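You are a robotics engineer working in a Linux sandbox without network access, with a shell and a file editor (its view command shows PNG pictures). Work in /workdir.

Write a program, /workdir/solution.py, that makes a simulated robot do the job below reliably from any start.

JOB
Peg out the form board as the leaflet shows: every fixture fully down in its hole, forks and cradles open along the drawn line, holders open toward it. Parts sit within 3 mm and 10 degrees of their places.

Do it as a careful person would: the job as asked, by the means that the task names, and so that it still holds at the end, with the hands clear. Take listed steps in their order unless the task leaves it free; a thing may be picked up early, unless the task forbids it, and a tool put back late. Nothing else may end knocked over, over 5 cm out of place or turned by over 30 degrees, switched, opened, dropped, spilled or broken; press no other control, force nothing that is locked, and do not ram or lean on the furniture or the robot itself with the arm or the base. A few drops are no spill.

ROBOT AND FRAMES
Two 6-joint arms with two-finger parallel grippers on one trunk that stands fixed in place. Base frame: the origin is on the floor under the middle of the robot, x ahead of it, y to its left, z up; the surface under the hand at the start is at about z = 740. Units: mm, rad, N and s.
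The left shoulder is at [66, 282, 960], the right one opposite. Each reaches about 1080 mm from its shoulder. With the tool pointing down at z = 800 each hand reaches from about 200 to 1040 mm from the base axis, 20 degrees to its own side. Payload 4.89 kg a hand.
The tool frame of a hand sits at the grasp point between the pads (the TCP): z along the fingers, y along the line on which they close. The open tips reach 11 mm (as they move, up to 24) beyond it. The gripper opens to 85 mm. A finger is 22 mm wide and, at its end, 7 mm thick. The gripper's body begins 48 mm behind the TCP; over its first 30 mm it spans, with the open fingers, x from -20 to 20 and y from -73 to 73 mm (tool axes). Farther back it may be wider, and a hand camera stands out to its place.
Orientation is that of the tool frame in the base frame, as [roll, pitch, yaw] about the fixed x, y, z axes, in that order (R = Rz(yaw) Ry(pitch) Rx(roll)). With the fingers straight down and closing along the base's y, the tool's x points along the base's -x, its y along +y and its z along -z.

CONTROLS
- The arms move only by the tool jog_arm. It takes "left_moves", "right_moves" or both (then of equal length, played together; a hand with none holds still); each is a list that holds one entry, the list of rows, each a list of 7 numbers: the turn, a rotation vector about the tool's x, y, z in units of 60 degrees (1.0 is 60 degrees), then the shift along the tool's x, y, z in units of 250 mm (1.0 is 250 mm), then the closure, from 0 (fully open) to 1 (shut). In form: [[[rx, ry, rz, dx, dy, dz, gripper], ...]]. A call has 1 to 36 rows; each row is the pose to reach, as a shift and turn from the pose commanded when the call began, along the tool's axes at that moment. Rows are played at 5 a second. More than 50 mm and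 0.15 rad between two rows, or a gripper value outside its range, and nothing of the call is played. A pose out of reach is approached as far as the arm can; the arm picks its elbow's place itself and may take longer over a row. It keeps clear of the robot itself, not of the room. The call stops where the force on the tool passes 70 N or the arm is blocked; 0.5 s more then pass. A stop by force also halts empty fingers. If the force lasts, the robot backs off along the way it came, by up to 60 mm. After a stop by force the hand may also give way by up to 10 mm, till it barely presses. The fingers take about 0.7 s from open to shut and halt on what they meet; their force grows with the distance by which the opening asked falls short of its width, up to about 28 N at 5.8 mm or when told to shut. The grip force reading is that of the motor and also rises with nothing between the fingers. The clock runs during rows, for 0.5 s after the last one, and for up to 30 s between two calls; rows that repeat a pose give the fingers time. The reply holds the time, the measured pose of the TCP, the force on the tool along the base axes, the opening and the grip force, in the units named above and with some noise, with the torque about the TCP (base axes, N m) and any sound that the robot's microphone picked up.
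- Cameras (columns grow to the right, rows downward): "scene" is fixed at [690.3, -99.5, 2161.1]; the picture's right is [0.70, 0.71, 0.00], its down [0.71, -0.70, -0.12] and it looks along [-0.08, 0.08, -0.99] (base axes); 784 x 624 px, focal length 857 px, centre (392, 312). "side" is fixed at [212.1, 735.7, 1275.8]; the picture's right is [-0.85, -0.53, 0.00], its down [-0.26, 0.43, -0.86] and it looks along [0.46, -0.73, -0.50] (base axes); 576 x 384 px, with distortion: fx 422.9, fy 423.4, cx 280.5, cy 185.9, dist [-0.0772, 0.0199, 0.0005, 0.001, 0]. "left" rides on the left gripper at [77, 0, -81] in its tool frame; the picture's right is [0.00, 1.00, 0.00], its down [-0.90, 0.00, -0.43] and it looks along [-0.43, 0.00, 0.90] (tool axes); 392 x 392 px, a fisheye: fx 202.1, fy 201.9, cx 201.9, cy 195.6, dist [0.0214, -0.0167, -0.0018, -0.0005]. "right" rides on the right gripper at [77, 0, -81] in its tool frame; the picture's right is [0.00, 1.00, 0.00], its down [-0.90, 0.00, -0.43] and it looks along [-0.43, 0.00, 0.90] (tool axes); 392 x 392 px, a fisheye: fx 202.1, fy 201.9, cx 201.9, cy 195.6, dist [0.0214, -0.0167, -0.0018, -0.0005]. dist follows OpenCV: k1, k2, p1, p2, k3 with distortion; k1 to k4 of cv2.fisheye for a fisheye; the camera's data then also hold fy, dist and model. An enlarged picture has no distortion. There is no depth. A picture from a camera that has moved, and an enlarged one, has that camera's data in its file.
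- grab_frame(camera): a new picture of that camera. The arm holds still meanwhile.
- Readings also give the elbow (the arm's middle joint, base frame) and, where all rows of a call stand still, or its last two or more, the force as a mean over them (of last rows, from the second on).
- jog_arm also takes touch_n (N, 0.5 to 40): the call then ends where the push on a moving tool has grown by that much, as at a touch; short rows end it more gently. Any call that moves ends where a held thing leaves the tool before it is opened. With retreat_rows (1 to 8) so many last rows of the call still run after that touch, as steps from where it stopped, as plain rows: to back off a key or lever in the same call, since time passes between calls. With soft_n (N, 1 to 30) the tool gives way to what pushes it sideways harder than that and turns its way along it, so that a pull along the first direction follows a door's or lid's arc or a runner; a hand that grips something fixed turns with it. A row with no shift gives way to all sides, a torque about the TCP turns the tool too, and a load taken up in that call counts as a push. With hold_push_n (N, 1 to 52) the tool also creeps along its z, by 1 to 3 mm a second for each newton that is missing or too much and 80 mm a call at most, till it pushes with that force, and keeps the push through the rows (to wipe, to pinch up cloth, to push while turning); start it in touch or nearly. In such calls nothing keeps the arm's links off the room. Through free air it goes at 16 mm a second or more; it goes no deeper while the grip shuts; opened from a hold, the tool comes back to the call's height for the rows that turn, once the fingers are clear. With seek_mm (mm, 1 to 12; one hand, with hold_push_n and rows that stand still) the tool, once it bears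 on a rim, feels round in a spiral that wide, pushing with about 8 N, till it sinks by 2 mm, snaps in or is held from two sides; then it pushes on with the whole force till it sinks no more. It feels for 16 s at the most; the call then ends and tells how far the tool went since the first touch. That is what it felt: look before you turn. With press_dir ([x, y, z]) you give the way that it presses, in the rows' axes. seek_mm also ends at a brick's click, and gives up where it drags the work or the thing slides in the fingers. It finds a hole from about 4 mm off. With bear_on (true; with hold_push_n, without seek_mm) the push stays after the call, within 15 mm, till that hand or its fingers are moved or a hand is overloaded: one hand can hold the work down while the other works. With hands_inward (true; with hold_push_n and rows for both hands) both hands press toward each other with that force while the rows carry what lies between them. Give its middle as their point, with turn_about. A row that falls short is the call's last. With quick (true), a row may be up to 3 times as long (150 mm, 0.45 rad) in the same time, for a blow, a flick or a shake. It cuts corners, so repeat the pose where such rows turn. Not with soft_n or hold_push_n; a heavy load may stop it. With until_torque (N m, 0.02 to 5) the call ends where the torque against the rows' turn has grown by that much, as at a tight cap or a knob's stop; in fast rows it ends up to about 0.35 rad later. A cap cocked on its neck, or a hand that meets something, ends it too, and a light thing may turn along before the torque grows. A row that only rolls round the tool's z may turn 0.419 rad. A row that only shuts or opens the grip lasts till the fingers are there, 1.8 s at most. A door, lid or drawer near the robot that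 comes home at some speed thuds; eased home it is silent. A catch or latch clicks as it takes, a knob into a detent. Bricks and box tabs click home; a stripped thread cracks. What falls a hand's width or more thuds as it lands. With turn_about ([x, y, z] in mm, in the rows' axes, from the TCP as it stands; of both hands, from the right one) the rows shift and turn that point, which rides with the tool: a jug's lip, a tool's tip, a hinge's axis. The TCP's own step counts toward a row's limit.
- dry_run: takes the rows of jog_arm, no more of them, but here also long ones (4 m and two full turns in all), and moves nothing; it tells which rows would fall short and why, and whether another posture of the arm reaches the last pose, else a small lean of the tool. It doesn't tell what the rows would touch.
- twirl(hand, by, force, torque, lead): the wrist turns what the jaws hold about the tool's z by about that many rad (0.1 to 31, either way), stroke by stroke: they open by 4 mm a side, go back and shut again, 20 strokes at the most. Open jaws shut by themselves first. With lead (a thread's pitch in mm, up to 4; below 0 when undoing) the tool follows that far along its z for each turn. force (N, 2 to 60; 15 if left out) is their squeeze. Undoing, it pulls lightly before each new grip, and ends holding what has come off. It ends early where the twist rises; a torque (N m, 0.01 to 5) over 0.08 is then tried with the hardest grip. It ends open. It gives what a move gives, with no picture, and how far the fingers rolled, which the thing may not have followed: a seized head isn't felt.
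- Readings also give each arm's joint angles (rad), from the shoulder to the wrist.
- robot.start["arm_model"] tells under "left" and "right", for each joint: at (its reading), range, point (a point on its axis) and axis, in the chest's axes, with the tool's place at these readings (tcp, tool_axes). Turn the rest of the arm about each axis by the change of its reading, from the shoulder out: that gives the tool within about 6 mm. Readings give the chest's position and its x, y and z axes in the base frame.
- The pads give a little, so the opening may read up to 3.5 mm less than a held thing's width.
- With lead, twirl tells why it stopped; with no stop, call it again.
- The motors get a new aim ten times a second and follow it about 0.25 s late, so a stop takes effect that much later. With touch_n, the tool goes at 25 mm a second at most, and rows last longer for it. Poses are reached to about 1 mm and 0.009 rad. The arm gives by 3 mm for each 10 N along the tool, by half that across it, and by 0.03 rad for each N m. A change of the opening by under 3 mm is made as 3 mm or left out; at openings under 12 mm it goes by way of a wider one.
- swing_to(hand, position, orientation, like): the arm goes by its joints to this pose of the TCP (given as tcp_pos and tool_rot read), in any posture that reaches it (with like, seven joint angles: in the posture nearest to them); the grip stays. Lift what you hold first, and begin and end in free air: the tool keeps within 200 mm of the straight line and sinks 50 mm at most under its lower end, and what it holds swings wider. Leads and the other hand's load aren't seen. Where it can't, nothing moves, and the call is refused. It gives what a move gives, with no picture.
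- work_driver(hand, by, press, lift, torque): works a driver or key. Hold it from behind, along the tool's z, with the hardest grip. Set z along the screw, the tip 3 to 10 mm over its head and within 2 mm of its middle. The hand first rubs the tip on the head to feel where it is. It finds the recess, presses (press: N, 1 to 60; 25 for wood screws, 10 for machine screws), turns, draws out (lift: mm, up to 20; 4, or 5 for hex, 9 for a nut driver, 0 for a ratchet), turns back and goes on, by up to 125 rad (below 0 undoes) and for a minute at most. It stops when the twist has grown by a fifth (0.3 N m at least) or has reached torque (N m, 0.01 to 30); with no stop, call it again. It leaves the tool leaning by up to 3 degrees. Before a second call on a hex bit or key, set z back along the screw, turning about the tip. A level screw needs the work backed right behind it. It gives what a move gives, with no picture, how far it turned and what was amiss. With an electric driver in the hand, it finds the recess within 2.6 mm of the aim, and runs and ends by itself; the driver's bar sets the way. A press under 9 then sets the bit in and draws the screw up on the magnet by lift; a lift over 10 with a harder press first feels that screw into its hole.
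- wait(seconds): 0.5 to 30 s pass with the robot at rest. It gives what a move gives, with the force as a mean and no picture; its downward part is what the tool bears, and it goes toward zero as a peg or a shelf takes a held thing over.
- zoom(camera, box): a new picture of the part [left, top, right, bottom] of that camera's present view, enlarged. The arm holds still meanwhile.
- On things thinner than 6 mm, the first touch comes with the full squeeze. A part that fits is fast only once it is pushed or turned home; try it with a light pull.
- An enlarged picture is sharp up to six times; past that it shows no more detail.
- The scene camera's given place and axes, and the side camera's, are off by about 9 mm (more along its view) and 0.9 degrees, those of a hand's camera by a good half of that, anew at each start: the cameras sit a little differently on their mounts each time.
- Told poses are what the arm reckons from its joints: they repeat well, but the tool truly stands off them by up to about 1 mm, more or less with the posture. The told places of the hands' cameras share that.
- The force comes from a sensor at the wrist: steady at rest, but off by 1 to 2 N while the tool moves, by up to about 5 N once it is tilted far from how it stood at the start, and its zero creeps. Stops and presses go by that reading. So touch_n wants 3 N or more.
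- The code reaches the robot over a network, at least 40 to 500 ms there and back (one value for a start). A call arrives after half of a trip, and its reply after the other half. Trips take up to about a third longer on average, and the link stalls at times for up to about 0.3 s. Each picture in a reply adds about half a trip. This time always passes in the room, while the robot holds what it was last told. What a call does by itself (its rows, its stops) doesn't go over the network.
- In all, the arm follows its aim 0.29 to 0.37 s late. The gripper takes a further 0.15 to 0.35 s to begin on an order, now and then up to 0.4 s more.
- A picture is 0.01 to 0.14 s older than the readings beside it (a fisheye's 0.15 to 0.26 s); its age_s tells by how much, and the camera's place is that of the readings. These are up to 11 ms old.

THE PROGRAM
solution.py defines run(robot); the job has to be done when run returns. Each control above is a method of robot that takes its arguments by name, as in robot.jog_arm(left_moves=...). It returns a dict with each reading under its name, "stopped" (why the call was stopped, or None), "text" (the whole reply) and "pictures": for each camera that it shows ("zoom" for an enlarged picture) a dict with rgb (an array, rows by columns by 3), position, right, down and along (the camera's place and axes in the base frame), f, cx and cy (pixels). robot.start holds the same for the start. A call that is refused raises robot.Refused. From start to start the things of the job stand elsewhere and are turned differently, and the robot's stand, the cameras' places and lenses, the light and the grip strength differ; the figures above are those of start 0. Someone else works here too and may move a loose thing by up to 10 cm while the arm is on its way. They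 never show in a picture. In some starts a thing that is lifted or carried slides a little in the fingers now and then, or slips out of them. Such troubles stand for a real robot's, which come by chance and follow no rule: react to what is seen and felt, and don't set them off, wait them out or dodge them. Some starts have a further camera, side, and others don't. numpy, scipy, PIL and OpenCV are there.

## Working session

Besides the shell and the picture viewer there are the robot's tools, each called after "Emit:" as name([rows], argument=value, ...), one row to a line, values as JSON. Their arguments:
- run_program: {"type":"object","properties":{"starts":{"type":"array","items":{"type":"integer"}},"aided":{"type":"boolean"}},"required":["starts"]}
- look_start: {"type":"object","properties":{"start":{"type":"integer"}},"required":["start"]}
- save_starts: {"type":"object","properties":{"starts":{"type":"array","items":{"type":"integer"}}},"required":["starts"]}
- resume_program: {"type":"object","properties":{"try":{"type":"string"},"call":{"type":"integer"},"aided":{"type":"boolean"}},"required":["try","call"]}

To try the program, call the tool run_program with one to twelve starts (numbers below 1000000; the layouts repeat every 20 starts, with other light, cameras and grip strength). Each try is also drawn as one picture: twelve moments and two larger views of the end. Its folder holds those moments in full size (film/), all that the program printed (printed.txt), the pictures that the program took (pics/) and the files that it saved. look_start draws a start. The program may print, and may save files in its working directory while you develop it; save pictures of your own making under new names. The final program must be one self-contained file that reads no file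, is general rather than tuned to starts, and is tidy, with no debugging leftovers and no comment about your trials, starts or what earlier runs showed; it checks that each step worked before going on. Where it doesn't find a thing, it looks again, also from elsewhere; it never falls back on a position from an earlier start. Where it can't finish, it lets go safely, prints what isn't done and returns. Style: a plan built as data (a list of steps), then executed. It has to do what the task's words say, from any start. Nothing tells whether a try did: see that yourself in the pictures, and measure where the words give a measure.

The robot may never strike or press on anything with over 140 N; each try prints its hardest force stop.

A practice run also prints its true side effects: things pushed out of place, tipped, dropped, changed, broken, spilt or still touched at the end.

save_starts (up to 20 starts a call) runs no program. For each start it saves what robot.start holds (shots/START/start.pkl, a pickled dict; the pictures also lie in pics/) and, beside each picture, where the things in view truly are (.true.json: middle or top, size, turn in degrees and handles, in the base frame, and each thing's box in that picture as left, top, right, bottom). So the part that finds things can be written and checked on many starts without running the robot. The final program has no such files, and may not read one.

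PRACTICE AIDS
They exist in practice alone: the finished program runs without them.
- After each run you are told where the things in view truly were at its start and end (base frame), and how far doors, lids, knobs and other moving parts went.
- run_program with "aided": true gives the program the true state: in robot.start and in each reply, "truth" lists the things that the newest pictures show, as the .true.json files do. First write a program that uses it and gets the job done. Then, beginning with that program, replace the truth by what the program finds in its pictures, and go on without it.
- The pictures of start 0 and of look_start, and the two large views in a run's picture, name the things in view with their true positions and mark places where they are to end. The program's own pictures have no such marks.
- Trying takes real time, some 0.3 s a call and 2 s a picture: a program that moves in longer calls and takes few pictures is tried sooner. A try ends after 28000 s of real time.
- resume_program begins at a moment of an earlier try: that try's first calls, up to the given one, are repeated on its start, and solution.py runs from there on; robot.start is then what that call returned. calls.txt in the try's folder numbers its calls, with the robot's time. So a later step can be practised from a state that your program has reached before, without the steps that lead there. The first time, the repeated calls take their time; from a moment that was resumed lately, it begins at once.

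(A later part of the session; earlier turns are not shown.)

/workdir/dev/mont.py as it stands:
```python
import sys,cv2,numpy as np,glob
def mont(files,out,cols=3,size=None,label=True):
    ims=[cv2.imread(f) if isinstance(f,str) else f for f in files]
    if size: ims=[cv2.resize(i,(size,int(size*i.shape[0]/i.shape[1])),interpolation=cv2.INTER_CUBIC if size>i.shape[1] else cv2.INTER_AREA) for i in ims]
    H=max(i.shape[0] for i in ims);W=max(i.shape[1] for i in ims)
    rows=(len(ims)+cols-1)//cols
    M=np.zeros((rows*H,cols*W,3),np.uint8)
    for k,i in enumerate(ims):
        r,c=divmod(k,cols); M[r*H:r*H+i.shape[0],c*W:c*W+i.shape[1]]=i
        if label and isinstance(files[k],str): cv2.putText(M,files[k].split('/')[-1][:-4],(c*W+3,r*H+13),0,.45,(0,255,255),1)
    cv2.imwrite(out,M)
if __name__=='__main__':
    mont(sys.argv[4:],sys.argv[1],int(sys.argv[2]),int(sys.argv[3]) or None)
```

```bash
cd /workdir/dev; cat s2b_world.py s2c_parts.py x_log.py odd.py; ls /workdir /workdir/* | head -80
```

```text
# ------------------------------------------------------------------ finding the large things

def rim_marks(half, z=0.0, spacing=25.0):
    """Points round a rectangle, with their outward normals."""
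    marks = []
    for axis, side in itertools.product((0, 1), (-1, 1)):
        count = max(1, round(2 * half[1 - axis] / spacing))
        for along in (2 * (np.arange(count) + 0.5) / count - 1) * half[1 - axis]:
            point, normal = np.array([along, along, z]), np.zeros(3)
            point[axis], normal[axis] = side * half[axis], side
            marks.append((point, normal))
    return np.array(marks)


def hole_marks(places):
    rim = rim_marks((HOLE / 2, HOLE / 2)) * [[1], [-1]]
    return np.vstack([rim + [place, np.zeros(3)] for place in places])


def leaflet_marks():
    marks = rim_marks((120, LEAFLET_HALF_WIDTH)) + [(120, 0, 0), (0, 0, 0)]
    return marks[marks[:, 1, 0] < 0.5] @ LEAFLET_SLOPE[:3, :3].T


BOARD_MARKS = [('light', rim_marks((110, BOARD_HALF[1])) + [(5, 0, 0), (0, 0, 0)]),
               ('red', rim_marks((5, BOARD_HALF[1]), spacing=50) + [(-110, 0, 0), (0, 0, 0)])]
RACK_MARKS = [('light', np.vstack([rim_marks(RACK_HALF, spacing=16), hole_marks(RACK_HOLES)]))]
TRAY_MARKS = [('yellow', rim_marks(TRAY_HALF, TRAY_HEIGHT, 14))]
LEAFLET_MARKS = [('light', leaflet_marks())]


def match_marks(views, marks, around, reach, most_turn, gap):
    """Slides and turns a thing on its level till the tint drops across all its marks, coarse to fine.

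    Returns the pose and the mean drop, which is near 1 for a plain match.
    """
    radius = max(np.linalg.norm(m[:, 0, :2], axis=1).max() for _, m in marks)
    swing, drop = np.radians(most_turn) * radius, 0.0
    while gap > 0.9:
        steps = lambda limit, step: np.arange(-round(limit / step), round(limit / step) + 1) * step
        shifts = np.array([(x, y, 0) for x in steps(reach, 0.7 * gap) for y in steps(reach, 0.7 * gap)])
        best = -np.inf
        for yaw in np.degrees(steps(swing, gap) / radius):
            T = around @ pose(axes=turn('z', yaw))
            total, count = np.zeros(len(shifts)), np.zeros(len(shifts))
            for view, (colour, m) in itertools.product(views, marks):
                inner, outer = (view.project(apply(T, m[:, 0] + side * gap * m[:, 1]) + shifts[:, None])
                                for side in (-1, 1))
                seen = view.shows(inner) & view.shows(outer)
                total += np.sum(seen * np.clip(sample(view.tint(colour), inner) - sample(view.tint(colour), outer), -1, 1), 1)
                count += seen.sum(1)
            k = total.argmax()
            if total[k] > best:
                best, found, mean = total[k], shifted(T, shifts[k]), total[k] / max(count[k], 30)
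        drop = max(drop, mean) if gap < 5.5 else 0.0
        around, reach, swing, gap = found, 1.2 * gap, 1.5 * gap, gap / 2
    return around, drop


def calibrate(views, board):
    """The camera's place on the hand and the board's pose, from its holes; None if too few fit."""
    x = np.zeros(10)

    def unpack(x):
        return CAMERA_MOUNT @ nudge(x[:6]), board @ pose(x[6:9], turn('z', x[9]))

    def misses(x, seen):
        mount, plate = unpack(x)
        rows = [x[:3] / 10, x[3:6] * 50]
        for view, index, at in seen:
            view.camera = view.tool @ mount
            rows.append((view.project(apply(plate, BOARD_HOLES[index])) - at).ravel())
        return np.concatenate(rows)

    for reach in (12, 3):
        seen = [(view, *find_holes(view, unpack(x)[1], BOARD_HOLES, reach)) for view in views]
        x = least_squares(misses, x, loss='soft_l1', x_scale='jac', args=(seen,)).x
        left_over = misses(x, seen)
    return unpack(x) if len(left_over) > 70 and np.median(np.abs(left_over)) < 0.6 else None


def follow_board(views, board, about):
    """Where the board is now, going by the holes in close views of a point on it."""
    slid = lambda x: pose(about + (x[0], x[1], 0), turn('z', x[3])) @ pose(-about) @ board
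    seen = [(view, *find_holes(view, board, BOARD_HOLES, 5)) for view in views]

    def misses(x):
        holes = apply(slid(x), BOARD_HOLES) + x[2] * UP
        return np.concatenate([x / (2, 2, 0.7, 0.2)] + [
            np.ravel(view.project(holes[index]) - at) / view.scale(about) / 0.25 for view, index, at in seen])

    return slid(least_squares(misses, np.zeros(4), loss='soft_l1').x)
# ------------------------------------------------------------------ finding the fixtures

Fit = collections.namedtuple('Fit', 'score outline colour pose')
ON_ITS_LEVEL = (2, 2, 0.15, 0.003, 0.003, 0.1)
BETWEEN_THE_PADS = (2, 0.4, 2, 0.012, 0.1, 0.012)


def best_views(views, point):
    """For each place of the camera, the view that shows a point best."""
    chosen = {}
    for view in views:
        at, scale = view.project(point), view.scale(point)
        merit = min(at.min() / scale, (view.size - at).min() / scale, 30) + view.f / 400
        key = tuple(view.eye.round())
        if view.shows(at, border=6) and merit > chosen.get(key, (0, None))[0]:
            chosen[key] = merit, view
    return [view for _, view in chosen.values()]


@functools.lru_cache(maxsize=None)
def orientations(kind, usual):
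    """Ways for a part to rest: the usual ones, or all the others."""
    rolls = (0,) if kind.is_round else range(0, kind.symmetry, 90 if usual else 45)
    level = [turn('z', yaw) @ turn('y', tilt) for tilt in (0, 180) for yaw in
             ((0,) if kind.is_round else range(0, kind.symmetry, 15))]
    return (level if usual else []) + [turn('z', heading) @ turn('y', tilt) @ turn('z', roll)
                                       for tilt in ((90, 50) if usual else (22, 45, 68, 90, 115, 140))
                                       for heading in range(0, 360, 15) for roll in rolls]


class Matcher:
    """Works out how a part of some kind lies near a point."""

    def __init__(self, bench, kind, views, point, but=None):
        self.bench, self.kind, self.point, self.but = bench, kind, point, but
        self.views = best_views(views, point)
        self.edges = EdgeFit(kind.solid, self.views, bench.occluders(point, but), kind.colour)

    def colour_share(self, T):
        """How much of the body shows the part's colour."""
        solid, values = self.kind.solid, [np.zeros(1)]
        for view in self.views:
            index, _ = self.edges.visible(view, T)
            index = index[solid.owner[index] > 0]
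            if len(index):
                at = view.project(apply(T, solid.point[index] - 1.5 * solid.outward[index]))
                values.append(sample(view.tint(self.kind.colour), at[None])[0])
        return float(np.mean(np.concatenate(values)))

    def sunk(self, T):
        """How deep the part would be in the table or in a plate."""
        solid = self.kind.solid
        points = apply(T, solid.point[solid.owner > 0] if self.bench.seat(T) is not None else solid.point)
        depth = self.bench.table[2, 3] - points[:, 2].min()
        for plate, place in self.bench.plates():
            heights = apply(inverse(place), points) @ plate.planes[:, :3].T + plate.planes[:, 3]
            depth = max(depth, -heights.max(1).min())
        return depth

    def rate(self, T):
        score, outline = self.edges.support(T)
        return Fit(score - 25 * max(0, self.sunk(T) - 2), outline, self.colour_share(T), T)

    def plain(self, fit):
        """Whether a fit leaves no doubt: by outline and colour, or by a near-perfect outline alone."""
        return fit.score > 25 * len(self.views) and (fit.outline > 0.6 and fit.colour > 0.5
                                                     or fit.outline > 0.78 and fit.colour > 0.15)

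    def best_of(self, guesses, reaches, **limits):
        return sorted((self.rate(self.edges.refine(T, reaches, **limits)) for T in guesses), key=lambda f: -f.score)

    def turned(self, T):
        """The poses that look much like T."""
        yaws = range(0, 90, 10) if self.kind.is_round else range(0, self.kind.symmetry, 90)
        return [T @ pose(axes=turn('z', yaw)) for yaw in yaws]

    def in_hole(self, hole):
        """The best fit of the part seated in a hole."""
        guesses = [hole] if self.kind.is_round else self.turned(hole)
        return self.best_of(guesses, (2, 1), spreads=(1, 1, 0.4, 0.01, 0.01, 0.002 if self.kind.is_round else 0.1))[0]

    def in_hand(self, expected, tool, opening):
        """The best fit of the part between the fingers, where it may have slid or swung."""
        fingers = [apply(frame, block(*[(-h, h) for h in half])) for frame, half in finger_boxes(opening + 1)]
        self.edges = EdgeFit(self.kind.solid, self.views, [(Solid(fingers, 500), tool)], self.kind.colour, held=True)
        # One picture tells little of distance, so the part is taken to be as far away as expected unless it has slid.
        sight = unit(self.point - self.views[0].eye)
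        aside = unit(np.cross(tool[:3, 1], sight))
        unmoved = self.best_of([expected], (3, 1.5, 0.8), spreads=(2, 0.3, 0.2, 0.003, 0.003, 0.003),
                               axes=np.column_stack([aside, np.cross(sight, aside), sight]))[0]
        pads = tool @ pose((0, 0, tip_reach(opening) - 8))
        slips = [pads @ pose((x, 0, z), turn('y', swing)) @ inverse(pads) @ expected
                 for x, z, swing in itertools.product((0, -6, 6), (0, 7), (0, -18, 18))]
        limits = dict(spreads=BETWEEN_THE_PADS, axes=tool[:3, :3])
        leaders = self.best_of(slips, (4, 2), **limits)[:3]
        slid = self.best_of([fit.pose for fit in leaders], (2, 1.2, 0.8), **limits)[0]
        self.both = unmoved, slid
        return slid if distance(unmoved.pose, expected) > 1.2 or slid.score > unmoved.score + 45 else unmoved

    def evidence(self, view):
        """For each pixel: above zero where it has the colour, below where not, zero where it can't tell."""
        image = view.tint(self.kind.colour) - 0.5
        taken, screened = np.zeros((2, *image.shape), np.uint8)
        foot = np.append(self.point[:2], self.bench.table[2, 3] + 4)
        for solid, T in self.edges.others:
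            if solid.radius < 50:
                taken |= view.outline(solid, T)
            elif (solid.hides(apply(inverse(T), [foot]), apply(inverse(T), view.eye))[0]
                  and not solid.contains(apply(inverse(T), [foot]))[0]):
                screened |= view.outline(solid, T)
        return np.where(taken | (1 - view.free), 0, np.where(screened, np.maximum(image, 0), image)).astype(np.float32)

    def outline_guesses(self, turns, count):
        """Poses whose outlines cover the colour best in all views."""
        solid = self.kind.solid
        shifts = np.array(list(itertools.product(range(-14, 15, 2), range(-14, 15, 2), range(-12, 13, 3))))
        body = [piece - solid.middle - (0, 0, PEG_LENGTH / 2) for piece in solid.pieces[1:]]
        scores = np.zeros((len(turns), len(shifts)))
        for view in self.views:
            at, k = view.project(self.point), 0.6 / view.scale(self.point)
            patch = cv2.warpAffine(cv2.GaussianBlur(self.evidence(view), (0, 0), 0.4 / k),
                                   np.column_stack([k * np.eye(2), 44 - k * at]), (89, 89))
            u, v = np.clip(np.round((view.project(self.point + shifts) - at) * k) + 20, 0, 40).astype(int).T
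            flat = k * (view.project(self.point + np.eye(3)) - at)
            for row, R in zip(scores, turns):
                shape = np.zeros((49, 49), np.uint8)
                for piece in body:
                    corners = np.round((piece @ R.T @ flat + 24) * 8).astype(np.int32)
                    cv2.fillConvexPoly(shape, cv2.convexHull(corners), 1, shift=3)
                template = 1.6 * shape - 0.6 * cv2.dilate(shape, np.ones((5, 5), np.uint8))
                row += cv2.matchTemplate(patch, template.astype(np.float32), cv2.TM_CCORR)[v, u]
        guesses = []
        for n in np.argsort(-scores.max(1)):
            T = pose(self.point + shifts[scores[n].argmax()] - turns[n] @ (solid.middle + (0, 0, PEG_LENGTH / 2)), turns[n])
            if all(angle_between(T, other) > 24 for other in guesses):
                guesses.append(T)
            if len(guesses) == count:
                break
        return guesses

    def anywhere(self):
        """The best fit of the part in any pose."""
        fits = []
        for usual in (True, False):
            guesses = self.outline_guesses(orientations(self.kind, usual), 5 if self.kind.is_round else 14)
            if usual and self.colour_share(guesses[0]) < 0.45:
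                return self.rate(guesses[0])
            leaders = self.best_of(guesses, (4, 2))[:3]
            fits += self.best_of([fit.pose for fit in leaders], (2, 1.2, 0.8))
            best = max(fits, key=lambda fit: fit.score)
            if not 0.42 < best.outline < 0.75 or best.colour < 0.5:
                break
        return self.best_of(self.turned(best.pose), (1.5, 0.8))[0]


def colour_peaks(bench, colour, views, centre, half):
    """Yields places where the colour shows from all sides and no known part accounts for it."""
    axes = [np.arange(-h, h + 1, 4.0) for h in half] + [np.array([9.0, 17, 25, 33, 41])]
    points = np.stack(np.meshgrid(*axes, indexing='ij'), -1) + np.append(centre[:2], bench.table[2, 3])
    points = points.reshape(len(axes[0]), -1, 3)
    allowed = np.ones(points.shape[:2], bool)
    for solid, T in bench.plates():
        allowed &= ~solid.contains(apply(inverse(T), points.reshape(-1, 3) - 4 * UP)).reshape(allowed.shape)
    places = [view.project(points).astype(np.float32) for view in views]
    shown = [view.shows(at) for view, at in zip(views, places)]
    known = None
    while True:
        if known != len(bench.parts):
            known, stations = len(bench.parts), collections.defaultdict(lambda: np.zeros((3, *allowed.shape)))
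            things = [(part.kind.solid, part.pose) for part in bench.parts] + bench.screens()
            for view, at, seen in zip(views, places, shown):
                taken = np.zeros(view.free.shape, np.uint8)
                for solid, T in things:
                    taken |= view.outline(solid, T)
                size = (round(7 * view.f / 380) | 1,) * 2
                untold = 1 - cv2.dilate(taken, np.ones(size, np.uint8)).astype(np.float32)
                stations[tuple(view.eye.round())] += seen * np.array([
                    sample(cv2.blur(view.tint(colour) * untold, size), at), sample(cv2.blur(untold, size), at), seen])
            tinted, told = sum(s[:2] / np.maximum(s[2], 1) for s in stations.values())
            strength = tinted / np.maximum(told + 0.3, 1.8)
            strength = cv2.blur(strength.reshape(len(axes[0]), len(axes[1]), -1), (3, 3)).reshape(allowed.shape)
        k = np.unravel_index(np.argmax(strength * allowed), allowed.shape)
        if strength[k] * allowed[k] < 0.45:
            return
        allowed &= np.linalg.norm(points - points[k], axis=2) > 14
        yield points[k]


def find_parts(bench, views, centre, half, keep=()):
    """Replace what is known of the parts on a piece of ground by what the views show."""
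    inside = lambda point: np.all(np.abs(point[:2] - centre[:2]) < half)
    bench.parts = [part for part in bench.parts if part in keep or not inside(part.middle)]
    taken = lambda point: any(np.linalg.norm(part.middle - point) < 13 for part in bench.parts)
    for hole in bench.holes():
        stem = apply(hole, [(0, 0, 10), (0, 0, 15), (0, 0, 20)])
        if inside(stem[0]) and not taken(stem[1]):
            seen = best_views(views, stem[1])
            fits = []
            for kind in KINDS.values():
                if seen and np.mean([sample(v.tint(kind.colour), v.project(stem)[None]) for v in seen]) > 0.5:
                    matcher = Matcher(bench, kind, views, stem[1])
                    fit = matcher.in_hole(hole)
                    if matcher.plain(fit) and bench.seat(fit.pose) is not None:
                        fits.append((fit.score, Part(kind, fit.pose)))
            bench.parts += [max(fits, key=lambda f: f[0])[1]] if fits else []
    for kind in sorted(KINDS.values(), key=lambda kind: kind.colour == 'black'):
        for point in itertools.islice(colour_peaks(bench, kind.colour, views, centre, half), 10):
            matcher = Matcher(bench, kind, views, point)
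            if len(matcher.views) > 1:
                fit = matcher.anywhere()
                part = Part(kind, fit.pose)
                if matcher.plain(fit) and not taken(part.middle):
                    bench.parts.append(part)


# ---- development logging
import pickle,time,traceback
LOG=open('log.txt','w');T0=time.time();NPIC=[0];KEEP=[];JOB=[]
def log(*a): print(*a,file=LOG,flush=True)
_print=print
def hdg(v): return np.degrees(np.arctan2(v[1],v[0]))
def describe(b,p):
    T=p.pose;rel=apply(inverse(b.board),p.middle)
    st='seat' if b.seat(T) is not None else 'up' if lean(T)<8 else 'L%d'%lean(T)
    return '%s:%s(%d,%d,%d)%s'%(p.kind.name[:2],st,*rel.round(),' y%d'%hdg(T[:3,0]) if lean(T)<8 else ' h%d xz%.1f'%(hdg(T[:3,2]),T[2,0]))
def v3(v): return '(%s)'%','.join('%.1f'%x for x in v)
def delta(A,B,axes=np.eye(3)):
    return v3(axes.T@(B[:3,3]-A[:3,3]))+'r'+v3(np.degrees(axes.T@Rotation.from_matrix(B[:3,:3]@A[:3,:3].T).as_rotvec()))
def pack(v): return dict(png=cv2.imencode('.png',v.rgb)[1],f=v.f,cx=v.centre[0]+.5,cy=v.centre[1]+.5,camera=v.camera,tool=v.tool,opening=getattr(v,'opening',85.3),table_colour=v.table_colour)
def snap(b): return dict(board=b.board,racks=dict(b.racks),tray=b.tray,leaflet=b.leaflet,parts=[(p.kind.name,p.pose) for p in b.parts])
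def wrap(owner,name):
    def deco(f):
        old=getattr(owner,name) if owner else globals()[name]
        new=lambda *a,**k:f(old,*a,**k)
        setattr(owner,name,new) if owner else globals().__setitem__(name,new)
    return deco
@wrap(Arm,'zoom')
def _(old,s,*a):
    v=old(s,*a);v.opening=s.opening;NPIC[0]+=1;return v
@wrap(Arm,'play')
def _(old,s,poses,**o):
    ok=old(s,poses,**o)
    if (not ok and ('touch_n' not in o or 'left the' in s.reply['stopped'])) or 'hold_push_n' in o:
        log('    play',[k for k in o if k not in('press_dir',)],'t%.0f'%s.reply['time'],'z%.1f'%(s.pose[2,3]-poses[0][2,3]),'w%.1f'%s.opening,str(s.reply['stopped']).split(':')[-1][:50])
    return ok
@wrap(Job,'carry_out')
def _(old,s,m):
    b=s.bench;st,en=m.part.pose@m.grasp,m.goal.pose@m.grasp;rel=apply(inverse(b.board),m.goal.pose[:3,3])
    log('MOVE t%.0f %s %s -> %s(%d,%d) c%.2f w%d/%d tilt %d/%d tipz %.0f cam %d'%(m.arm.reply['time'],m.arm.name[0],describe(b,m.part),'T' if b.is_fitted(Part(m.part.kind,m.goal.pose)) else 'spare' if m.goal.in_hole else 'table',*rel[:2].round(),m.cost,m.width,m.opening,round(180-lean(st)),round(180-lean(en)),apply(m.grasp,(0,0,tip_reach(m.width)))[2],round(100*en[2,0])))
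    JOB[:]=[s,m]
    try: old(s,m)
    except Trouble as t: log('  TROUBLE',t,[apply(inverse(b.board),w).round().tolist() for w in t.spots]);raise
def fitlog(tag,m,before,f,axes=np.eye(3)):
    KEEP.append(dict(tag=tag,kind=m.kind.name,views=[pack(v) for v in m.views],before=before,after=f.pose,bench=snap(m.bench)))
    log('  %s#%d'%(tag,len(KEEP)-1),'s%.0f o%.2f c%.2f'%f[:3],delta(before,f.pose,axes),'' if m.plain(f) else 'NOT PLAIN')
INSIDE=[0]
@wrap(Matcher,'best_of')
def _(old,s,guesses,*a,**k):
    r=old(s,guesses,*a,**k)
    if not INSIDE[0]: fitlog('look',s,min(guesses,key=lambda T:angle_between(T,r[0].pose)),r[0])
    return r
TRUTH=[None]
@wrap(Matcher,'in_hand')
def _(old,s,e,tool,w):
    INSIDE[0]+=1;f=old(s,e,tool,w);INSIDE[0]-=1;fitlog('hand w%.1f '%w,s,e,f,tool[:3,:3])
    u,sl=s.both
    extra=''
    if TRUTH[0]:
        mid=apply(e,s.kind.solid.middle);t=min(TRUTH[0],key=lambda t:np.linalg.norm(t.get('centre',np.zeros(3))-mid))
        d=t['centre']+JOB[1].arm.offset-mid
        if np.linalg.norm(d)<20: extra='TRUE '+v3(tool[:3,:3].T@d)+' tilt %s'%t.get('tilt');KEEP[-1]['truth']=t
    log('     un %.0f'%u.score,delta(e,u.pose,tool[:3,:3]),'sl %.0f'%sl.score,delta(e,sl.pose,tool[:3,:3]),extra,'SLID' if f is sl else '')
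    return f
@wrap(None,'find_parts')
def _(old,b,views,centre,half,keep=()):
    before=snap(b);known=[p.middle for p in b.parts]
    INSIDE[0]+=1;old(b,views,centre,half,keep);INSIDE[0]-=1
    KEEP.append(dict(tag='survey',views=[pack(v) for v in views] if len(known)>11 else [],centre=centre,half=half,bench=before,after=snap(b)))
    log('SURVEY#%d'%(len(KEEP)-1),apply(inverse(b.board),centre)[:2].round(),len(views),'parts',len(known),'->',len(b.parts),'fitted',sum(map(b.is_fitted,b.parts)),[describe(b,p) for p in b.parts if len(known)>11 and min(np.linalg.norm(p.middle-k) for k in known)>3])
@wrap(None,'follow_board')
def _(old,vs,b,about):
    B=old(vs,b,about);log('  board',v3(apply(B@inverse(b),about)-about),'%.2f'%(hdg(B[:3,0])-hdg(b[:3,0])),sum(len(find_holes(v,b,BOARD_HOLES,5)[0]) for v in vs));return B
@wrap(Job,'lower')
def _(old,s,arm,tool):
    old(s,arm,tool);log('  lower',v3(arm.pose[:3,3]-tool[:3,3]),'stop' if arm.reply['stopped'] else '')
@wrap(Arm,'set_opening')
def _(old,s,w):
    if w==0 and JOB: log('  grip at',delta(JOB[1].part.pose@JOB[1].grasp,s.pose,s.pose[:3,:3]),'w%.1f'%s.opening,'stop' if s.reply['stopped'] else '')
    old(s,w)
_run=run
class Spy:
    def __init__(s,r): s.r=r
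    def __getattr__(s,n): return getattr(s.r,n)
    def zoom(s,**k):
        r=s.r.zoom(**k);TRUTH[0]=r.get('truth');return r
def run(robot):
    robot=Spy(robot)
    try: _run(robot)
    except Exception: log(traceback.format_exc());raise
    finally:
        log('END real %.0f cpu %.0f pics %d'%(time.time()-T0,time.process_time(),NPIC[0]));pickle.dump(KEEP,open('keep.pkl','wb'))
import sys,re,glob
for pat in sys.argv[1:]:
  for d in sorted(glob.glob('/workdir/runs/'+pat)):
    L=open(d+'/log.txt').read().split('\n');blocks=[[]]
    for l in L:
        if l.startswith(('MOVE','SURVEY','END')): blocks.append([])
        blocks[-1].append(l)
    print('==',d.split('/')[-1],'moves',sum(l.startswith('MOVE') for l in L),L[-2][:40])
    for b in blocks:
        t='\n'.join(b)
        if re.search('TROUBLE|NOT PLAIN|SLID|seek|torque|Traceback|left the|Error',t) or re.search(r'grip at.*stop',t) or (t.startswith('SURVEY') and "['" in t):
            print('\n'.join(l[:175] for l in b if not (l.startswith('  look') and 'NOT' not in l and 'TROUBLE' not in t)))
/workdir/solution.py

/workdir:
__pycache__
dev
pics
runs
shots
solution.py
start0

/workdir/__pycache__:
solution.cpython-313.pyc

/workdir/dev:
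base0.py
build.sh
devlib.py
fix005.pkl
mk_scenes.py
mont.py
odd.py
s0_head.py
s1_geom.py
s1b_things.py
s2_view.py
s2b_world.py
s2c_parts.py
s3_arm.py
s4_plan.py
s4b_grasp.py
s5_job.py
sc_a.pkl
sc_b.pkl
scenes.py
t_cal.py
t_dbg.py
t_det.py
t_dims.py
t_gr.py
t_hand.py
t_keep.py
t_plan.py
x_base.py
x_data.py
x_log.py
x_man.py
x_man2.py
x_view.py

/workdir/pics:

/workdir/runs:
002_start0
003_start0
004_start1
004_start2
004_start3
004_start4
004_start5
004_start6
004_start7
005_start0
006_start0
007_start0
008_start0
009_start0
009_start1
010_start10
010_start2
010_start3
010_start4
010_start5
010_start6
010_start7
010_start8
010_start9
011_start11
011_start12
011_start13
```

```bash
cd /workdir/dev; grep -h -A22 "po:up" ../runs/013_*/log.txt ../runs/012_*/log.txt | grep -v "^  look\|^  board\|^     un\|grip at" | grep -B3 -A12 "torque" | cut -c1-170 | head -150
```

```text
MOVE t932 r po:up(-43,-376,8) y66 -> T(90,-68) c1.05 w19/29 tilt 0/0 tipz 18 cam 0
  hand w18.3 #50 s67 o0.83 c0.99 (0.1,-0.0,0.1)r(-0.0,-0.0,-0.0) 
  lower (0.2,-0.8,11.0) stop
    play ['hold_push_n', 'until_torque'] t971 z-2.8 w18.3 None
    play ['hold_push_n'] t973 z-8.1 w18.3 None
MOVE t982 r po:up(-46,-210,9) y35 -> T(-90,-68) c1.06 w19/29 tilt 0/0 tipz 16 cam 0
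  hand w18.3 #53 s57 o0.74 c0.97 (-0.1,0.0,-0.0)r(-0.0,-0.0,0.0) 
  lower (0.2,-0.1,12.2) stop
    play ['hold_push_n', 'until_torque'] t1017 z-4.6 w18.3  the torque grew by the amount asked; the commande
    play ['hold_push_n'] t1020 z-7.0 w18.3 None
MOVE t1028 r fo:seat(-84,-294,19) y88 -> T(-90,68) c0.20 w20/30 tilt 0/0 tipz 10 cam 0
  hand w20.0 #56 s57 o0.66 c0.86 (0.1,-0.1,0.1)r(-0.0,0.0,-0.0) 
  lower (0.3,0.4,0.9) 
MOVE t1085 r fo:seat(-29,-344,19) y88 -> T(0,68) c0.39 w20/30 tilt 0/0 tipz 12 cam 0
  hand w20.0 #59 s64 o0.70 c0.86 (-0.3,-0.2,-0.2)r(-0.1,0.0,-0.0) 
--
MOVE t86 r po:up(119,-213,8) y11 -> T(90,-68) c1.02 w19/29 tilt 0/0 tipz 14 cam 0
  hand w18.5 #27 s83 o0.94 c0.99 (-0.2,-0.0,-0.1)r(0.0,0.0,0.0) 
  lower (0.7,0.3,-0.1) 
MOVE t479 r po:seat(-29,-295,18) y0 -> T(-90,-68) c1.02 w19/29 tilt 0/0 tipz 16 cam 0
  hand w18.5 #30 s78 o0.88 c0.96 (0.3,0.1,0.3)r(0.0,0.0,0.0) 
--
MOVE t515 r po:up(-81,-377,9) y9 -> T(-90,22) c1.05 w19/29 tilt 0/0 tipz 18 cam 0
  hand w18.5 #33 s66 o0.88 c0.98 (-0.1,0.1,-0.0)r(0.0,0.0,0.0) 
  lower (-0.2,0.4,10.8) stop
    play ['hold_push_n', 'until_torque'] t550 z0.1 w18.5 None
    play ['hold_push_n', 'until_torque'] t552 z0.1 w18.5  the torque grew by the amount asked; the commande
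    play ['hold_push_n', 'until_torque'] t555 z0.3 w18.5  the torque grew by the amount asked; the commande
    play ['hold_push_n', 'seek_mm'] t572 z-4.6 w18.5 None
    play ['hold_push_n', 'until_torque'] t576 z-1.1 w18.5 None
    play ['hold_push_n', 'until_torque'] t578 z0.5 w18.5  the torque grew by the amount asked; the commande
    play ['hold_push_n', 'until_torque'] t579 z0.1 w18.5  the torque grew by the amount asked; the commande
  hand w18.5 #34 s66 o0.90 c0.92 (-4.0,2.1,-1.6)r(-2.6,-1.9,-0.0) 
  lower (-0.3,-0.4,9.5) stop
    play ['hold_push_n', 'until_torque'] t594 z-0.3 w18.5 None
    play ['hold_push_n', 'until_torque'] t597 z0.3 w18.5  the torque grew by the amount asked; the commande
    play ['hold_push_n', 'until_torque'] t599 z-0.1 w18.5 None
    play ['hold_push_n', 'seek_mm'] t616 z-1.2 w18.0 None
    play ['hold_push_n', 'until_torque'] t621 z0.2 w18.0 None
--
MOVE t82 r po:up(-120,-264,8) y74 -> T(90,-68) c1.02 w19/29 tilt 0/0 tipz 18 cam 0
  hand w18.5 #27 s72 o0.89 c0.99 (-0.2,-0.0,-0.1)r(-0.1,-0.0,-0.0) 
  lower (0.3,-0.2,9.6) stop
    play ['hold_push_n', 'until_torque'] t504 z0.8 w18.5 None
    play ['hold_push_n', 'until_torque'] t512 z-4.5 w18.5 None
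    play ['hold_push_n'] t514 z-1.1 w18.5 None
MOVE t522 r po:up(18,-378,8) y83 -> T(-90,22) c1.09 w19/29 tilt 1/0 tipz 24 cam 0
  hand w18.5 #30 s65 o0.81 c0.96 (0.2,0.0,0.2)r(-0.0,-0.0,0.0) 
  lower (0.3,0.0,10.9) stop
    play ['hold_push_n', 'until_torque'] t552 z-3.3 w18.5  the torque grew by the amount asked; the commande
    play ['hold_push_n'] t554 z-7.0 w18.5 None
MOVE t562 r po:up(-21,-378,8) y31 -> T(90,22) c1.07 w19/29 tilt 0/0 tipz 18 cam 0
  hand w18.5 #33 s62 o0.85 c0.94 (-0.0,-0.2,0.0)r(-0.0,0.0,0.0) 
  lower (-0.1,0.8,10.2) stop
    play ['hold_push_n', 'until_torque'] t600 z-3.7 w18.5  the torque grew by the amount asked; the commande
    play ['hold_push_n'] t602 z-7.0 w18.5 None
MOVE t610 r po:L90(-91,-383,-8) h-164 xz-0.8 -> table(-220,0) c6.49 w56/66 tilt 8/8 tipz 14 cam -13
  lower (0.6,0.1,-0.4) 
MOVE t474 l po:L90(-206,0,-8) h0 xz-0.8 -> spare(-90,-112) c3.10 w14/24 tilt 31/60 tipz 20 cam -87
  hand w14.1 #38 s62 o0.74 c0.93 (0.3,-0.0,0.2)r(-0.0,0.0,0.0) 
  lower (-0.2,0.0,9.4) stop
    play ['hold_push_n'] t699 z-5.2 w14.1 None
--
MOVE t703 r po:up(96,-380,8) y15 -> T(-90,-68) c1.08 w19/29 tilt 0/0 tipz 24 cam 0
  hand w18.5 #43 s79 o0.91 c0.98 (0.7,-0.1,0.5)r(0.0,0.0,0.0) 
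  lower (0.2,0.2,9.8) stop
    play ['hold_push_n', 'until_torque'] t740 z-3.8 w18.5  the torque grew by the amount asked; the commande
    play ['hold_push_n'] t742 z-6.7 w18.5 None
MOVE t750 r po:seat(-28,-296,17) y0 -> T(90,22) c1.16 w19/29 tilt 15/15 tipz 20 cam -26
  hand w18.0 #46 s83 o0.89 c0.99 (0.1,0.1,0.1)r(-0.0,0.0,0.0) 
  lower (0.7,0.2,-0.3) 
MOVE t785 r fo:seat(-84,-296,19) y90 -> T(-90,68) c0.20 w20/30 tilt 0/0 tipz 10 cam 0
  hand w20.0 #49 s66 o0.70 c0.86 (0.6,0.1,0.5)r(0.0,-0.0,-0.0) 
--
MOVE t644 r po:up(62,-212,8) y65 -> T(-90,22) c1.15 w19/29 tilt 15/15 tipz 22 cam 26
  hand w18.1 #33 s70 o0.92 c0.96 (-0.2,-0.3,0.5)r(-0.3,0.2,-0.1) 
  lower (0.2,0.4,-0.9) 
MOVE t679 r po:up(-103,-213,8) y72 -> T(90,-68) c1.15 w19/29 tilt 15/15 tipz 22 cam -26
  hand w18.5 #36 s93 o0.95 c0.97 (-0.0,-0.1,1.0)r(-0.3,1.1,0.1) 
```

```bash
cd /workdir/dev; cat s2_view.py devlib.py; cat scenes.py t_plan.py
```

```text
# ------------------------------------------------------------------ pictures

def picture_axes(picture):
    u, _, v = np.linalg.svd(np.array([picture['right'], picture['down'], picture['along']], float).T)
    return u @ v


def ramp(value, low, high):
    return np.clip((value - low) / (high - low), 0, 1)


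def sample(image, at):
    """Values of an image at (..., 2) pixel places."""
    return cv2.remap(image, np.ascontiguousarray(at, np.float32), None, cv2.INTER_LINEAR,
                     borderMode=cv2.BORDER_REPLICATE)


class View:
    """A picture without distortion and the place of its camera."""

    def __init__(self, picture, camera, tool=None, opening=None, table_colour=TABLE_COLOUR):
        self.rgb = np.asarray(picture['rgb'], np.uint8)
        self.f = float(picture['f'])
        self.centre = np.array([picture['cx'], picture['cy']], float) - 0.5
        self.size = np.array(self.rgb.shape[1::-1])
        self.camera, self.tool, self.table_colour = camera, tool, table_colour
        self.cache = {}
        self.free = np.ones(self.rgb.shape[:2], np.uint8)
        if tool is not None:
            for frame, half in finger_boxes(opening) + body_boxes(opening)[:2] + [box((-30, 30), (-40, 40), (-95, -70))]:
                self.paint(self.free, apply(tool @ frame, block(*[(-h - 1.5, h + 1.5) for h in half])), 0)

    @property
    def eye(self):
        return self.camera[:3, 3]

    def project(self, points):
        local = (points - self.eye) @ self.camera[:3, :3]
        return local[..., :2] / np.maximum(local[..., 2:], 1.0) * self.f + self.centre

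    def on_level(self, pixel, z):
        """Where the ray of a pixel meets the level z."""
        ray = self.camera[:3, :3] @ np.append((np.asarray(pixel) - self.centre) / self.f, 1)
        return self.eye + ray * (z - self.eye[2]) / min(ray[2], -1e-3)

    def scale(self, point):
        """Pixels to the millimetre at a point."""
        return self.f / max((point - self.eye) @ self.camera[:3, 2], 1.0)

    def shows(self, pixels, border=2):
        """Which pixel places lie in the picture and clear of the hand."""
        inside = np.all((pixels >= border) & (pixels <= self.size - 1 - border), axis=-1)
        at = np.clip(np.round(pixels), 0, self.size - 1).astype(int)
        return inside & (self.free[at[..., 1], at[..., 0]] > 0)

    def paint(self, image, points, value=1):
        """Fill the outline of a convex thing."""
        outline = cv2.convexHull(np.clip(np.round(self.project(points) * 8), -2e5, 2e5).astype(np.int32))
        cv2.fillConvexPoly(image, outline, value, shift=3)

    def outline(self, solid, T, pieces=slice(None)):
        image = np.zeros(self.free.shape, np.uint8)
        for piece in solid.pieces[pieces]:
            self.paint(image, apply(T, piece))
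        return image

    def flat(self, image, T, x, y):
        """The image on a grid in the plane of T, and where that is seen."""
        at = self.project(apply(T, np.stack([*np.meshgrid(x, y, indexing='ij'), np.zeros((len(x), len(y)))], -1)))
        return sample(image, at), self.shows(at)

    def _cached(self, key, make):
        if key not in self.cache:
            self.cache[key] = make()
        return self.cache[key]

    def shades(self, blur):
        """The blurred logarithm of the colours, in which edges are sought."""
        blur = 0.7 * 1.5 ** round(np.log(max(blur, 0.7) / 0.7) / np.log(1.5))
        return self._cached(('shades', blur), lambda: np.log(
            cv2.GaussianBlur(self.rgb.astype(np.float32), (0, 0), blur) + 25)), blur

    def grain(self, blur):
        """How steep the shades are on plain surfaces."""
        shades, blur = self.shades(blur)
        return self._cached(('grain', blur), lambda: float(np.median(
            np.linalg.norm(np.diff(shades[::3], axis=1), axis=2))))

    def tint(self, colour):
        """How surely each pixel has the colour, from 0 to 1."""
        return self._cached(colour, lambda: self._tint(colour).astype(np.float32))

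    def _tint(self, colour):
        rgb = cv2.GaussianBlur(self.rgb.astype(np.float32), (0, 0), 0.8)
        if colour == 'light':
            return np.log(rgb.mean(2) + 10) / 0.25
        rgb = (rgb + 2) / np.add(self.table_colour, 2, dtype=np.float32)
        hue, saturation, value = cv2.split(cv2.cvtColor(rgb * np.float32(TABLE_COLOUR), cv2.COLOR_RGB2HSV))
        if colour in HUES:
            middle, width, pale = HUES[colour]
            off = np.abs((hue - middle + 180) % 360 - 180)
            return ramp(off, width + 3, width - 3) * ramp(saturation, pale - 0.07, pale + 0.07) * ramp(value, 12, 25)
        # Black plastic is as dark as a shadow, but redder than the table and bluer than the board.
        red, green, blue = cv2.split(np.log(cv2.GaussianBlur(rgb, (0, 0), 0.8)))
        shade = np.exp((red + green + blue) / 3)
        neutral = ramp(red - green, 0.005, 0.035) * ramp(blue - red, -0.15, -0.09) * ramp(blue - red, 0.2, 0.1)
        return np.maximum(neutral * ramp(shade, 0.92, 0.72), ramp(shade, 0.36, 0.26) * ramp(saturation, 0.45, 0.3))


def table_colour(views):
    """The table is the commonest plain surface in wide views, and duller than board and leaflet."""
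    pixels = np.concatenate([view.rgb[view.free > 0] for view in views]).astype(float)
    low, high = np.percentile(pixels.sum(1), (20, 45))
    return np.median(pixels[(pixels.sum(1) >= low) & (pixels.sum(1) <= high)], axis=0)


def find_holes(view, plate, places, reach):
    """The indices and pixel places of those holes of a plate that are plainly seen."""
    step, side = 0.25, round(HOLE / 2 / 0.25)
    axis = np.arange(-reach - 8, reach + 8 + step / 2, step)
    shades = view.shades(0.7)[0].mean(2)
    found = []
    for k in np.flatnonzero(view.shows(view.project(apply(plate, places)), border=6)):
        patch, seen = view.flat(shades, plate @ pose(places[k]), axis, axis)
        contrast = cv2.blur(patch, (2 * side + 17,) * 2) - cv2.blur(patch, (2 * side - 1,) * 2)
        a, b = np.add(np.unravel_index(np.argmax(contrast[32:-32, 32:-32]), (len(axis) - 64,) * 2), 32)
        if contrast[a, b] < 0.12 or not seen[a - 26:a + 27, b - 26:b + 27].all():
            continue
        rims = []
        for image, across, along in ((patch, a, b), (patch.T, b, a)):
            # The drawn line meets the middle of a hole's side, so the rim is taken on both sides of it.
            for lane in (slice(along - 14, along - 8), slice(along + 9, along + 15)):
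                slope = np.gradient(image[:, lane].mean(1))
                for sign in (-1, 1):
                    at = across + sign * side + np.arange(-7, 8)
                    weight = np.maximum(sign * slope[at], 0) ** 3 + 1e-12
                    rims.append(axis[at] @ weight / weight.sum())
        rims = np.reshape(rims, (2, 2, 2))
        if np.abs(np.diff(rims, axis=2) - HOLE).max() < 1.0 and np.abs(np.diff(rims, axis=1)).max() < 0.7:
            found.append((k, view.project(apply(plate, places[k] + np.append(rims.mean((1, 2)), 0)))))
    return np.array([k for k, _ in found], int), np.reshape([at for _, at in found], (-1, 2))


class EdgeFit:
    """Matches the edges of a solid to those in several pictures."""

    def __init__(self, solid, views, others=(), colour=None, held=False):
        self.solid, self.views, self.others, self.colour, self.held = solid, views, others, colour, held

    def visible(self, view, T):
        """Indices of the edge points that the view can see, and which of them are on the outline."""
        solid = self.solid
        eye = apply(inverse(T), view.eye)
        sight = eye - solid.point
        one, two = np.sum(sight * solid.one, 1) > 0, np.sum(sight * solid.two, 1) > 0
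        at = view.project(apply(T, solid.point))
        seen = np.all((at > 3) & (at < view.size - 4), axis=1) if self.held else view.shows(at, border=3)
        index = np.flatnonzero(np.where(solid.smooth, one != two, one | two) & seen)
        lifted = solid.point[index] + 0.2 * solid.outward[index]
        shown = ~solid.hides(lifted, eye)
        for other, place in self.others:
            shown &= ~other.hides(apply(inverse(place) @ T, lifted), apply(inverse(place), view.eye))
        index, lifted = index[shown], lifted[shown]
        beyond = lifted + unit(lifted - eye) * 150
        return index, (one != two)[index] & ~solid.hides(beyond, eye)

    def strengths(self, view, T, index, rim, reach):
        """For edge points: the normals in the picture, offsets along them and the edge strength at each."""
        solid = self.solid
        points = apply(T, solid.point[index])
        at = view.project(points)
        tangent = unit(view.project(points + solid.along[index] @ T[:3, :3].T) - at)
        normal = tangent[:, ::-1] * (1, -1)
        outward = view.project(points + solid.outward[index] @ T[:3, :3].T) - at
        normal *= np.where(np.sum(normal * outward, 1) < 0, -1, 1)[:, None]
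        scale = view.scale(apply(T, solid.middle))
        shades, blur = view.shades(max(0.2, reach / 5) * scale)
        stride = max(blur, 1.0) * 0.7
        count = int(np.ceil(max(reach * scale, 1.5) / stride)) + 1
        offsets = np.arange(-count, count + 1) * stride
        lines = at[:, None] + offsets[None, :, None] * normal[:, None]
        aside = tangent[:, None] * max(1.0, 0.45 * scale)
        profile = (sample(shades, lines - aside) + sample(shades, lines) + sample(shades, lines + aside)) / 3
        slope = np.sum((profile[:, 2:] - profile[:, :-2]) ** 2, axis=2) / (2 * stride) ** 2
        faint = max(2.5 * view.grain(blur), 0.045 / np.hypot(blur, 1.0))
        strength = slope / (slope + faint ** 2)
        sharp = strength * np.sqrt(slope / (slope.max(1, keepdims=True) + 1e-12))
        if self.colour in HUES:
            tint = sample(view.tint(self.colour), lines)
            drop = np.maximum(tint[:, :-2] - tint[:, 2:], 0)
            sharp = np.where((rim & (solid.owner[index] > 0))[:, None], 0.25 * sharp + np.minimum(drop * 2, 0.75), sharp)
        return points, normal, offsets[1:-1], strength, sharp, scale

    def terms(self, view, T, index, rim, reach):
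        """Rows of the least-squares problem: points, gradients, misses in mm and weights."""
        points, normal, offsets, _, sharp, scale = self.strengths(view, T, index, rim, reach)
        spread = max(reach * scale, 1.5)
        liked = sharp * np.exp(-0.5 * (offsets / (0.8 * spread)) ** 2)
        best = liked.argmax(1)
        near = np.abs(np.arange(len(offsets)) - best[:, None]) <= 1
        weight = near * sharp ** 3 + 1e-12 * near
        miss = (weight @ offsets) / weight.sum(1) / scale
        local = (points - view.eye) @ view.camera[:3, :3]
        gradient = np.column_stack([normal, -np.sum(normal * local[:, :2], 1) / local[:, 2]]) @ view.camera[:3, :3].T
        return points, gradient, miss, liked.max(1) * np.where(self.solid.seam[index], 0.15, 1.0)

    def refine(self, T, reaches, spreads=(50, 50, 50, 1, 1, 1), axes=np.eye(3)):
        """The pose near T that fits best. The spreads tell how far it may shift and turn along the axes."""
        start = T
        firmness = np.kron(np.eye(2), T[:3, :3].T @ axes) / np.asarray(spreads, float)
        firmness = firmness @ firmness.T
        for reach in reaches:
            seen = [(view, *self.visible(view, T)) for view in self.views]
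            seen = [row for row in seen if len(row[1]) > 5]
            if not seen:
                break
            for _ in range(2):
                points, gradient, miss, weight = (np.concatenate(column) for column in zip(
                    *[self.terms(view, T, index, rim, reach) for view, index, rim in seen]))
                gradient = gradient @ T[:3, :3]
                J = np.hstack([gradient, np.cross(apply(inverse(T), points) - self.solid.middle, gradient)])
                gone = pose(-self.solid.middle) @ inverse(start) @ T @ pose(self.solid.middle)
                gone = np.append(gone[:3, 3], Rotation.from_matrix(gone[:3, :3]).as_rotvec())
                step = np.zeros(6)
                damping = np.diag([0.3, 0.3, 0.3, 60, 60, 60])
                for _ in range(4):
                    w = weight / (1 + ((miss - J @ step) / (0.15 + 0.3 * reach)) ** 2)
                    step = np.linalg.solve((J.T * w) @ J + damping + firmness, (J.T * w) @ miss - firmness @ gone)
                T = T @ pose(self.solid.middle) @ nudge(step) @ pose(-self.solid.middle)
        return T

    def support(self, T):
        """The evidence for a pose summed over its edges, and the share of its outline that is seen."""
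        total, rims = 0.0, [np.zeros(1)]
        for view in self.views:
            index, rim = self.visible(view, T)
            if len(index) > 5:
                _, _, offsets, strength, sharp, scale = self.strengths(view, T, index, rim, 0.9)
                hit = np.sqrt(strength * sharp)[:, np.abs(offsets) <= max(0.45 * scale, 0.8)].max(1)
                total += np.sum((hit - 0.45) * np.where(self.solid.seam[index], np.where(hit > 0.45, 0.6, 0.15), 1.0))
                rims.append(hit[rim])
        return total, float(np.mean(np.concatenate(rims)))
import pickle,sys,glob,time,os
D=os.path.dirname(os.path.abspath(__file__))
for f in ['s0_head','s1_geom','s1b_things','s2_view','s2b_world','s2c_parts','s3_arm','s4_plan','s4b_grasp','s5_job']:
    if os.path.exists(f'{D}/{f}.py'): exec(compile(open(f'{D}/{f}.py').read(),f,'exec'))
from mont import mont
def overlay(view,solid,T,img=None,up=2,col=(255,0,255),fit=None):
    if img is None: img=cv2.resize(view.rgb[:,:,::-1],None,fx=up,fy=up,interpolation=cv2.INTER_CUBIC)
    idx,rim=(fit or EdgeFit(solid,[view])).visible(view,T)
    for p,r,s in zip(view.project(apply(T,solid.point[idx])),rim,solid.seam[idx]):
        cv2.circle(img,tuple(np.round((p+.5)*up-.5).astype(int)),1 if up>1.5 else 0,(255,255,0) if s else col if r else (255,255,255),-1)
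    return img
def crop(img,view,X,half,up=2,out=300):
    c=(view.project(np.asarray(X,float))+.5)*up;h=half*view.scale(np.asarray(X,float))*up
    k=out/(2*h);return cv2.warpAffine(img,np.array([[k,0,-k*(c[0]-h)],[0,k,-k*(c[1]-h)]]),(out,out),flags=cv2.INTER_LINEAR)
def unpack(d):
    return View(dict(rgb=cv2.imdecode(d['png'],1),f=d['f'],cx=d['cx'],cy=d['cy']),d['camera'],d['tool'],d.get('opening',85.3))
def load(run):
    D=pickle.load(open(glob.glob(f'/workdir/runs/{run}')[0]+'/data.pkl','rb'))
    b=Bench(D['board']);b.racks,b.tray,b.leaflet=D['racks'],D['tray'],D['leaflet']
    V={n:[[unpack(d) for d in vs] for vs in rest] for n,rest in D['views'].items()}
    for n,(w0,w,c) in V.items():
        sh=table_colour(w0+w)
        for v in w0+w+c: v.table_colour=sh
    return b,V,D
def keep(run): return pickle.load(open(f'/workdir/runs/{run}/keep.pkl','rb'))
def kview(d):
    v=unpack(d);v.table_colour=d['table_colour'];v.opening=d['opening'];return v
def kbench(s):
    b=Bench(s['board']);b.racks,b.tray,b.leaflet=s['racks'],s['tray'],s['leaflet'];b.parts=[Part(KINDS[k],T) for k,T in s['parts']];return b
from devlib import *
SC={**pickle.load(open(D+'/sc_a.pkl','rb')),**pickle.load(open(D+'/sc_b.pkl','rb'))}
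def scene(n):
    s=SC[n];b=Bench(s['board']);b.racks,b.tray,b.leaflet=s['racks'],s['tray'],s['leaflet']
    b.parts=[Part(KINDS[k],T) for k,T in s['parts']]
    return b
def hdg(v): return np.degrees(np.arctan2(v[1],v[0]))
def describe(b,p):
    T=p.pose;rel=apply(inverse(b.board),p.middle)
    st='seat' if b.seat(T) is not None else 'up' if lean(T)<8 else 'L%d'%lean(T)
    return '%s:%s(%d,%d,%d)%s'%(p.kind.name[:2],st,*rel,' y%d'%hdg(T[:3,0]) if lean(T)<8 else ' h%d xz%.1f'%(hdg(T[:3,2]),T[2,0]))
if __name__=='__main__':
    for n in range(20):
        b=scene(n);print(n,len(b.parts),b.board[:2,3].round(),' '.join(describe(b,p) for p in b.parts if b.seat(p.pose) is None))
from scenes import *
class FakeRobot:
    def __init__(s,n):
        s.start=pickle.load(open(f'/workdir/shots/{n}/start.pkl','rb'))
def arms_for(n):
    r=FakeRobot(n);return [Arm(r,'left'),Arm(r,'right')]
def tell(b,m):
    st,en=m.part.pose@m.grasp,m.goal.pose@m.grasp
    rel=apply(inverse(b.board),m.goal.pose[:3,3])
    fin=b.is_fitted(Part(m.part.kind,m.goal.pose))
    tip=apply(st,(0,0,tip_reach(m.width)));
    return '%s %s -> %s(%d,%d) c%.2f w%d/%d tilt %d/%d tipz %.0f'%(m.arm.name[0],describe(b,m.part),'T' if fin else 'spare' if m.goal.in_hole else 'table',*rel[:2].round(),m.cost,m.width,m.opening,round(180-lean(st)),round(180-lean(en)),apply(m.grasp,(0,0,tip_reach(m.width)))[2])
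def play(n,b=None,verbose=True,steps=LEAFLET):
    b=b or scene(n);arms=arms_for(n);t=time.time();count=0
    for step in steps:
        for _ in range(14):
            op=b.unfilled(step)
            if not op: break
            m=next_move(arms,b,op,[])
            if m is None: print('  NO MOVE',step[0].kind,[describe(b,p) for p in b.parts if p.kind.name==step[0].kind and not b.is_fitted(p)]);break
            count+=1
            if verbose and (m.cost>3.75 or m.part.kind.name!=step[0].kind or '-v' in sys.argv): print('  ',tell(b,m))
            m.part.pose=m.goal.pose if m.goal.in_hole else shifted(m.goal.pose,-UP)
    print(n,'moves',count,'left',sum(len(b.unfilled(s)) for s in steps),'%.0fs'%(time.time()-t),flush=True)
if __name__=='__main__':
    for n in [int(a) for a in sys.argv[1:] if a[0]!='-']: play(n)
```

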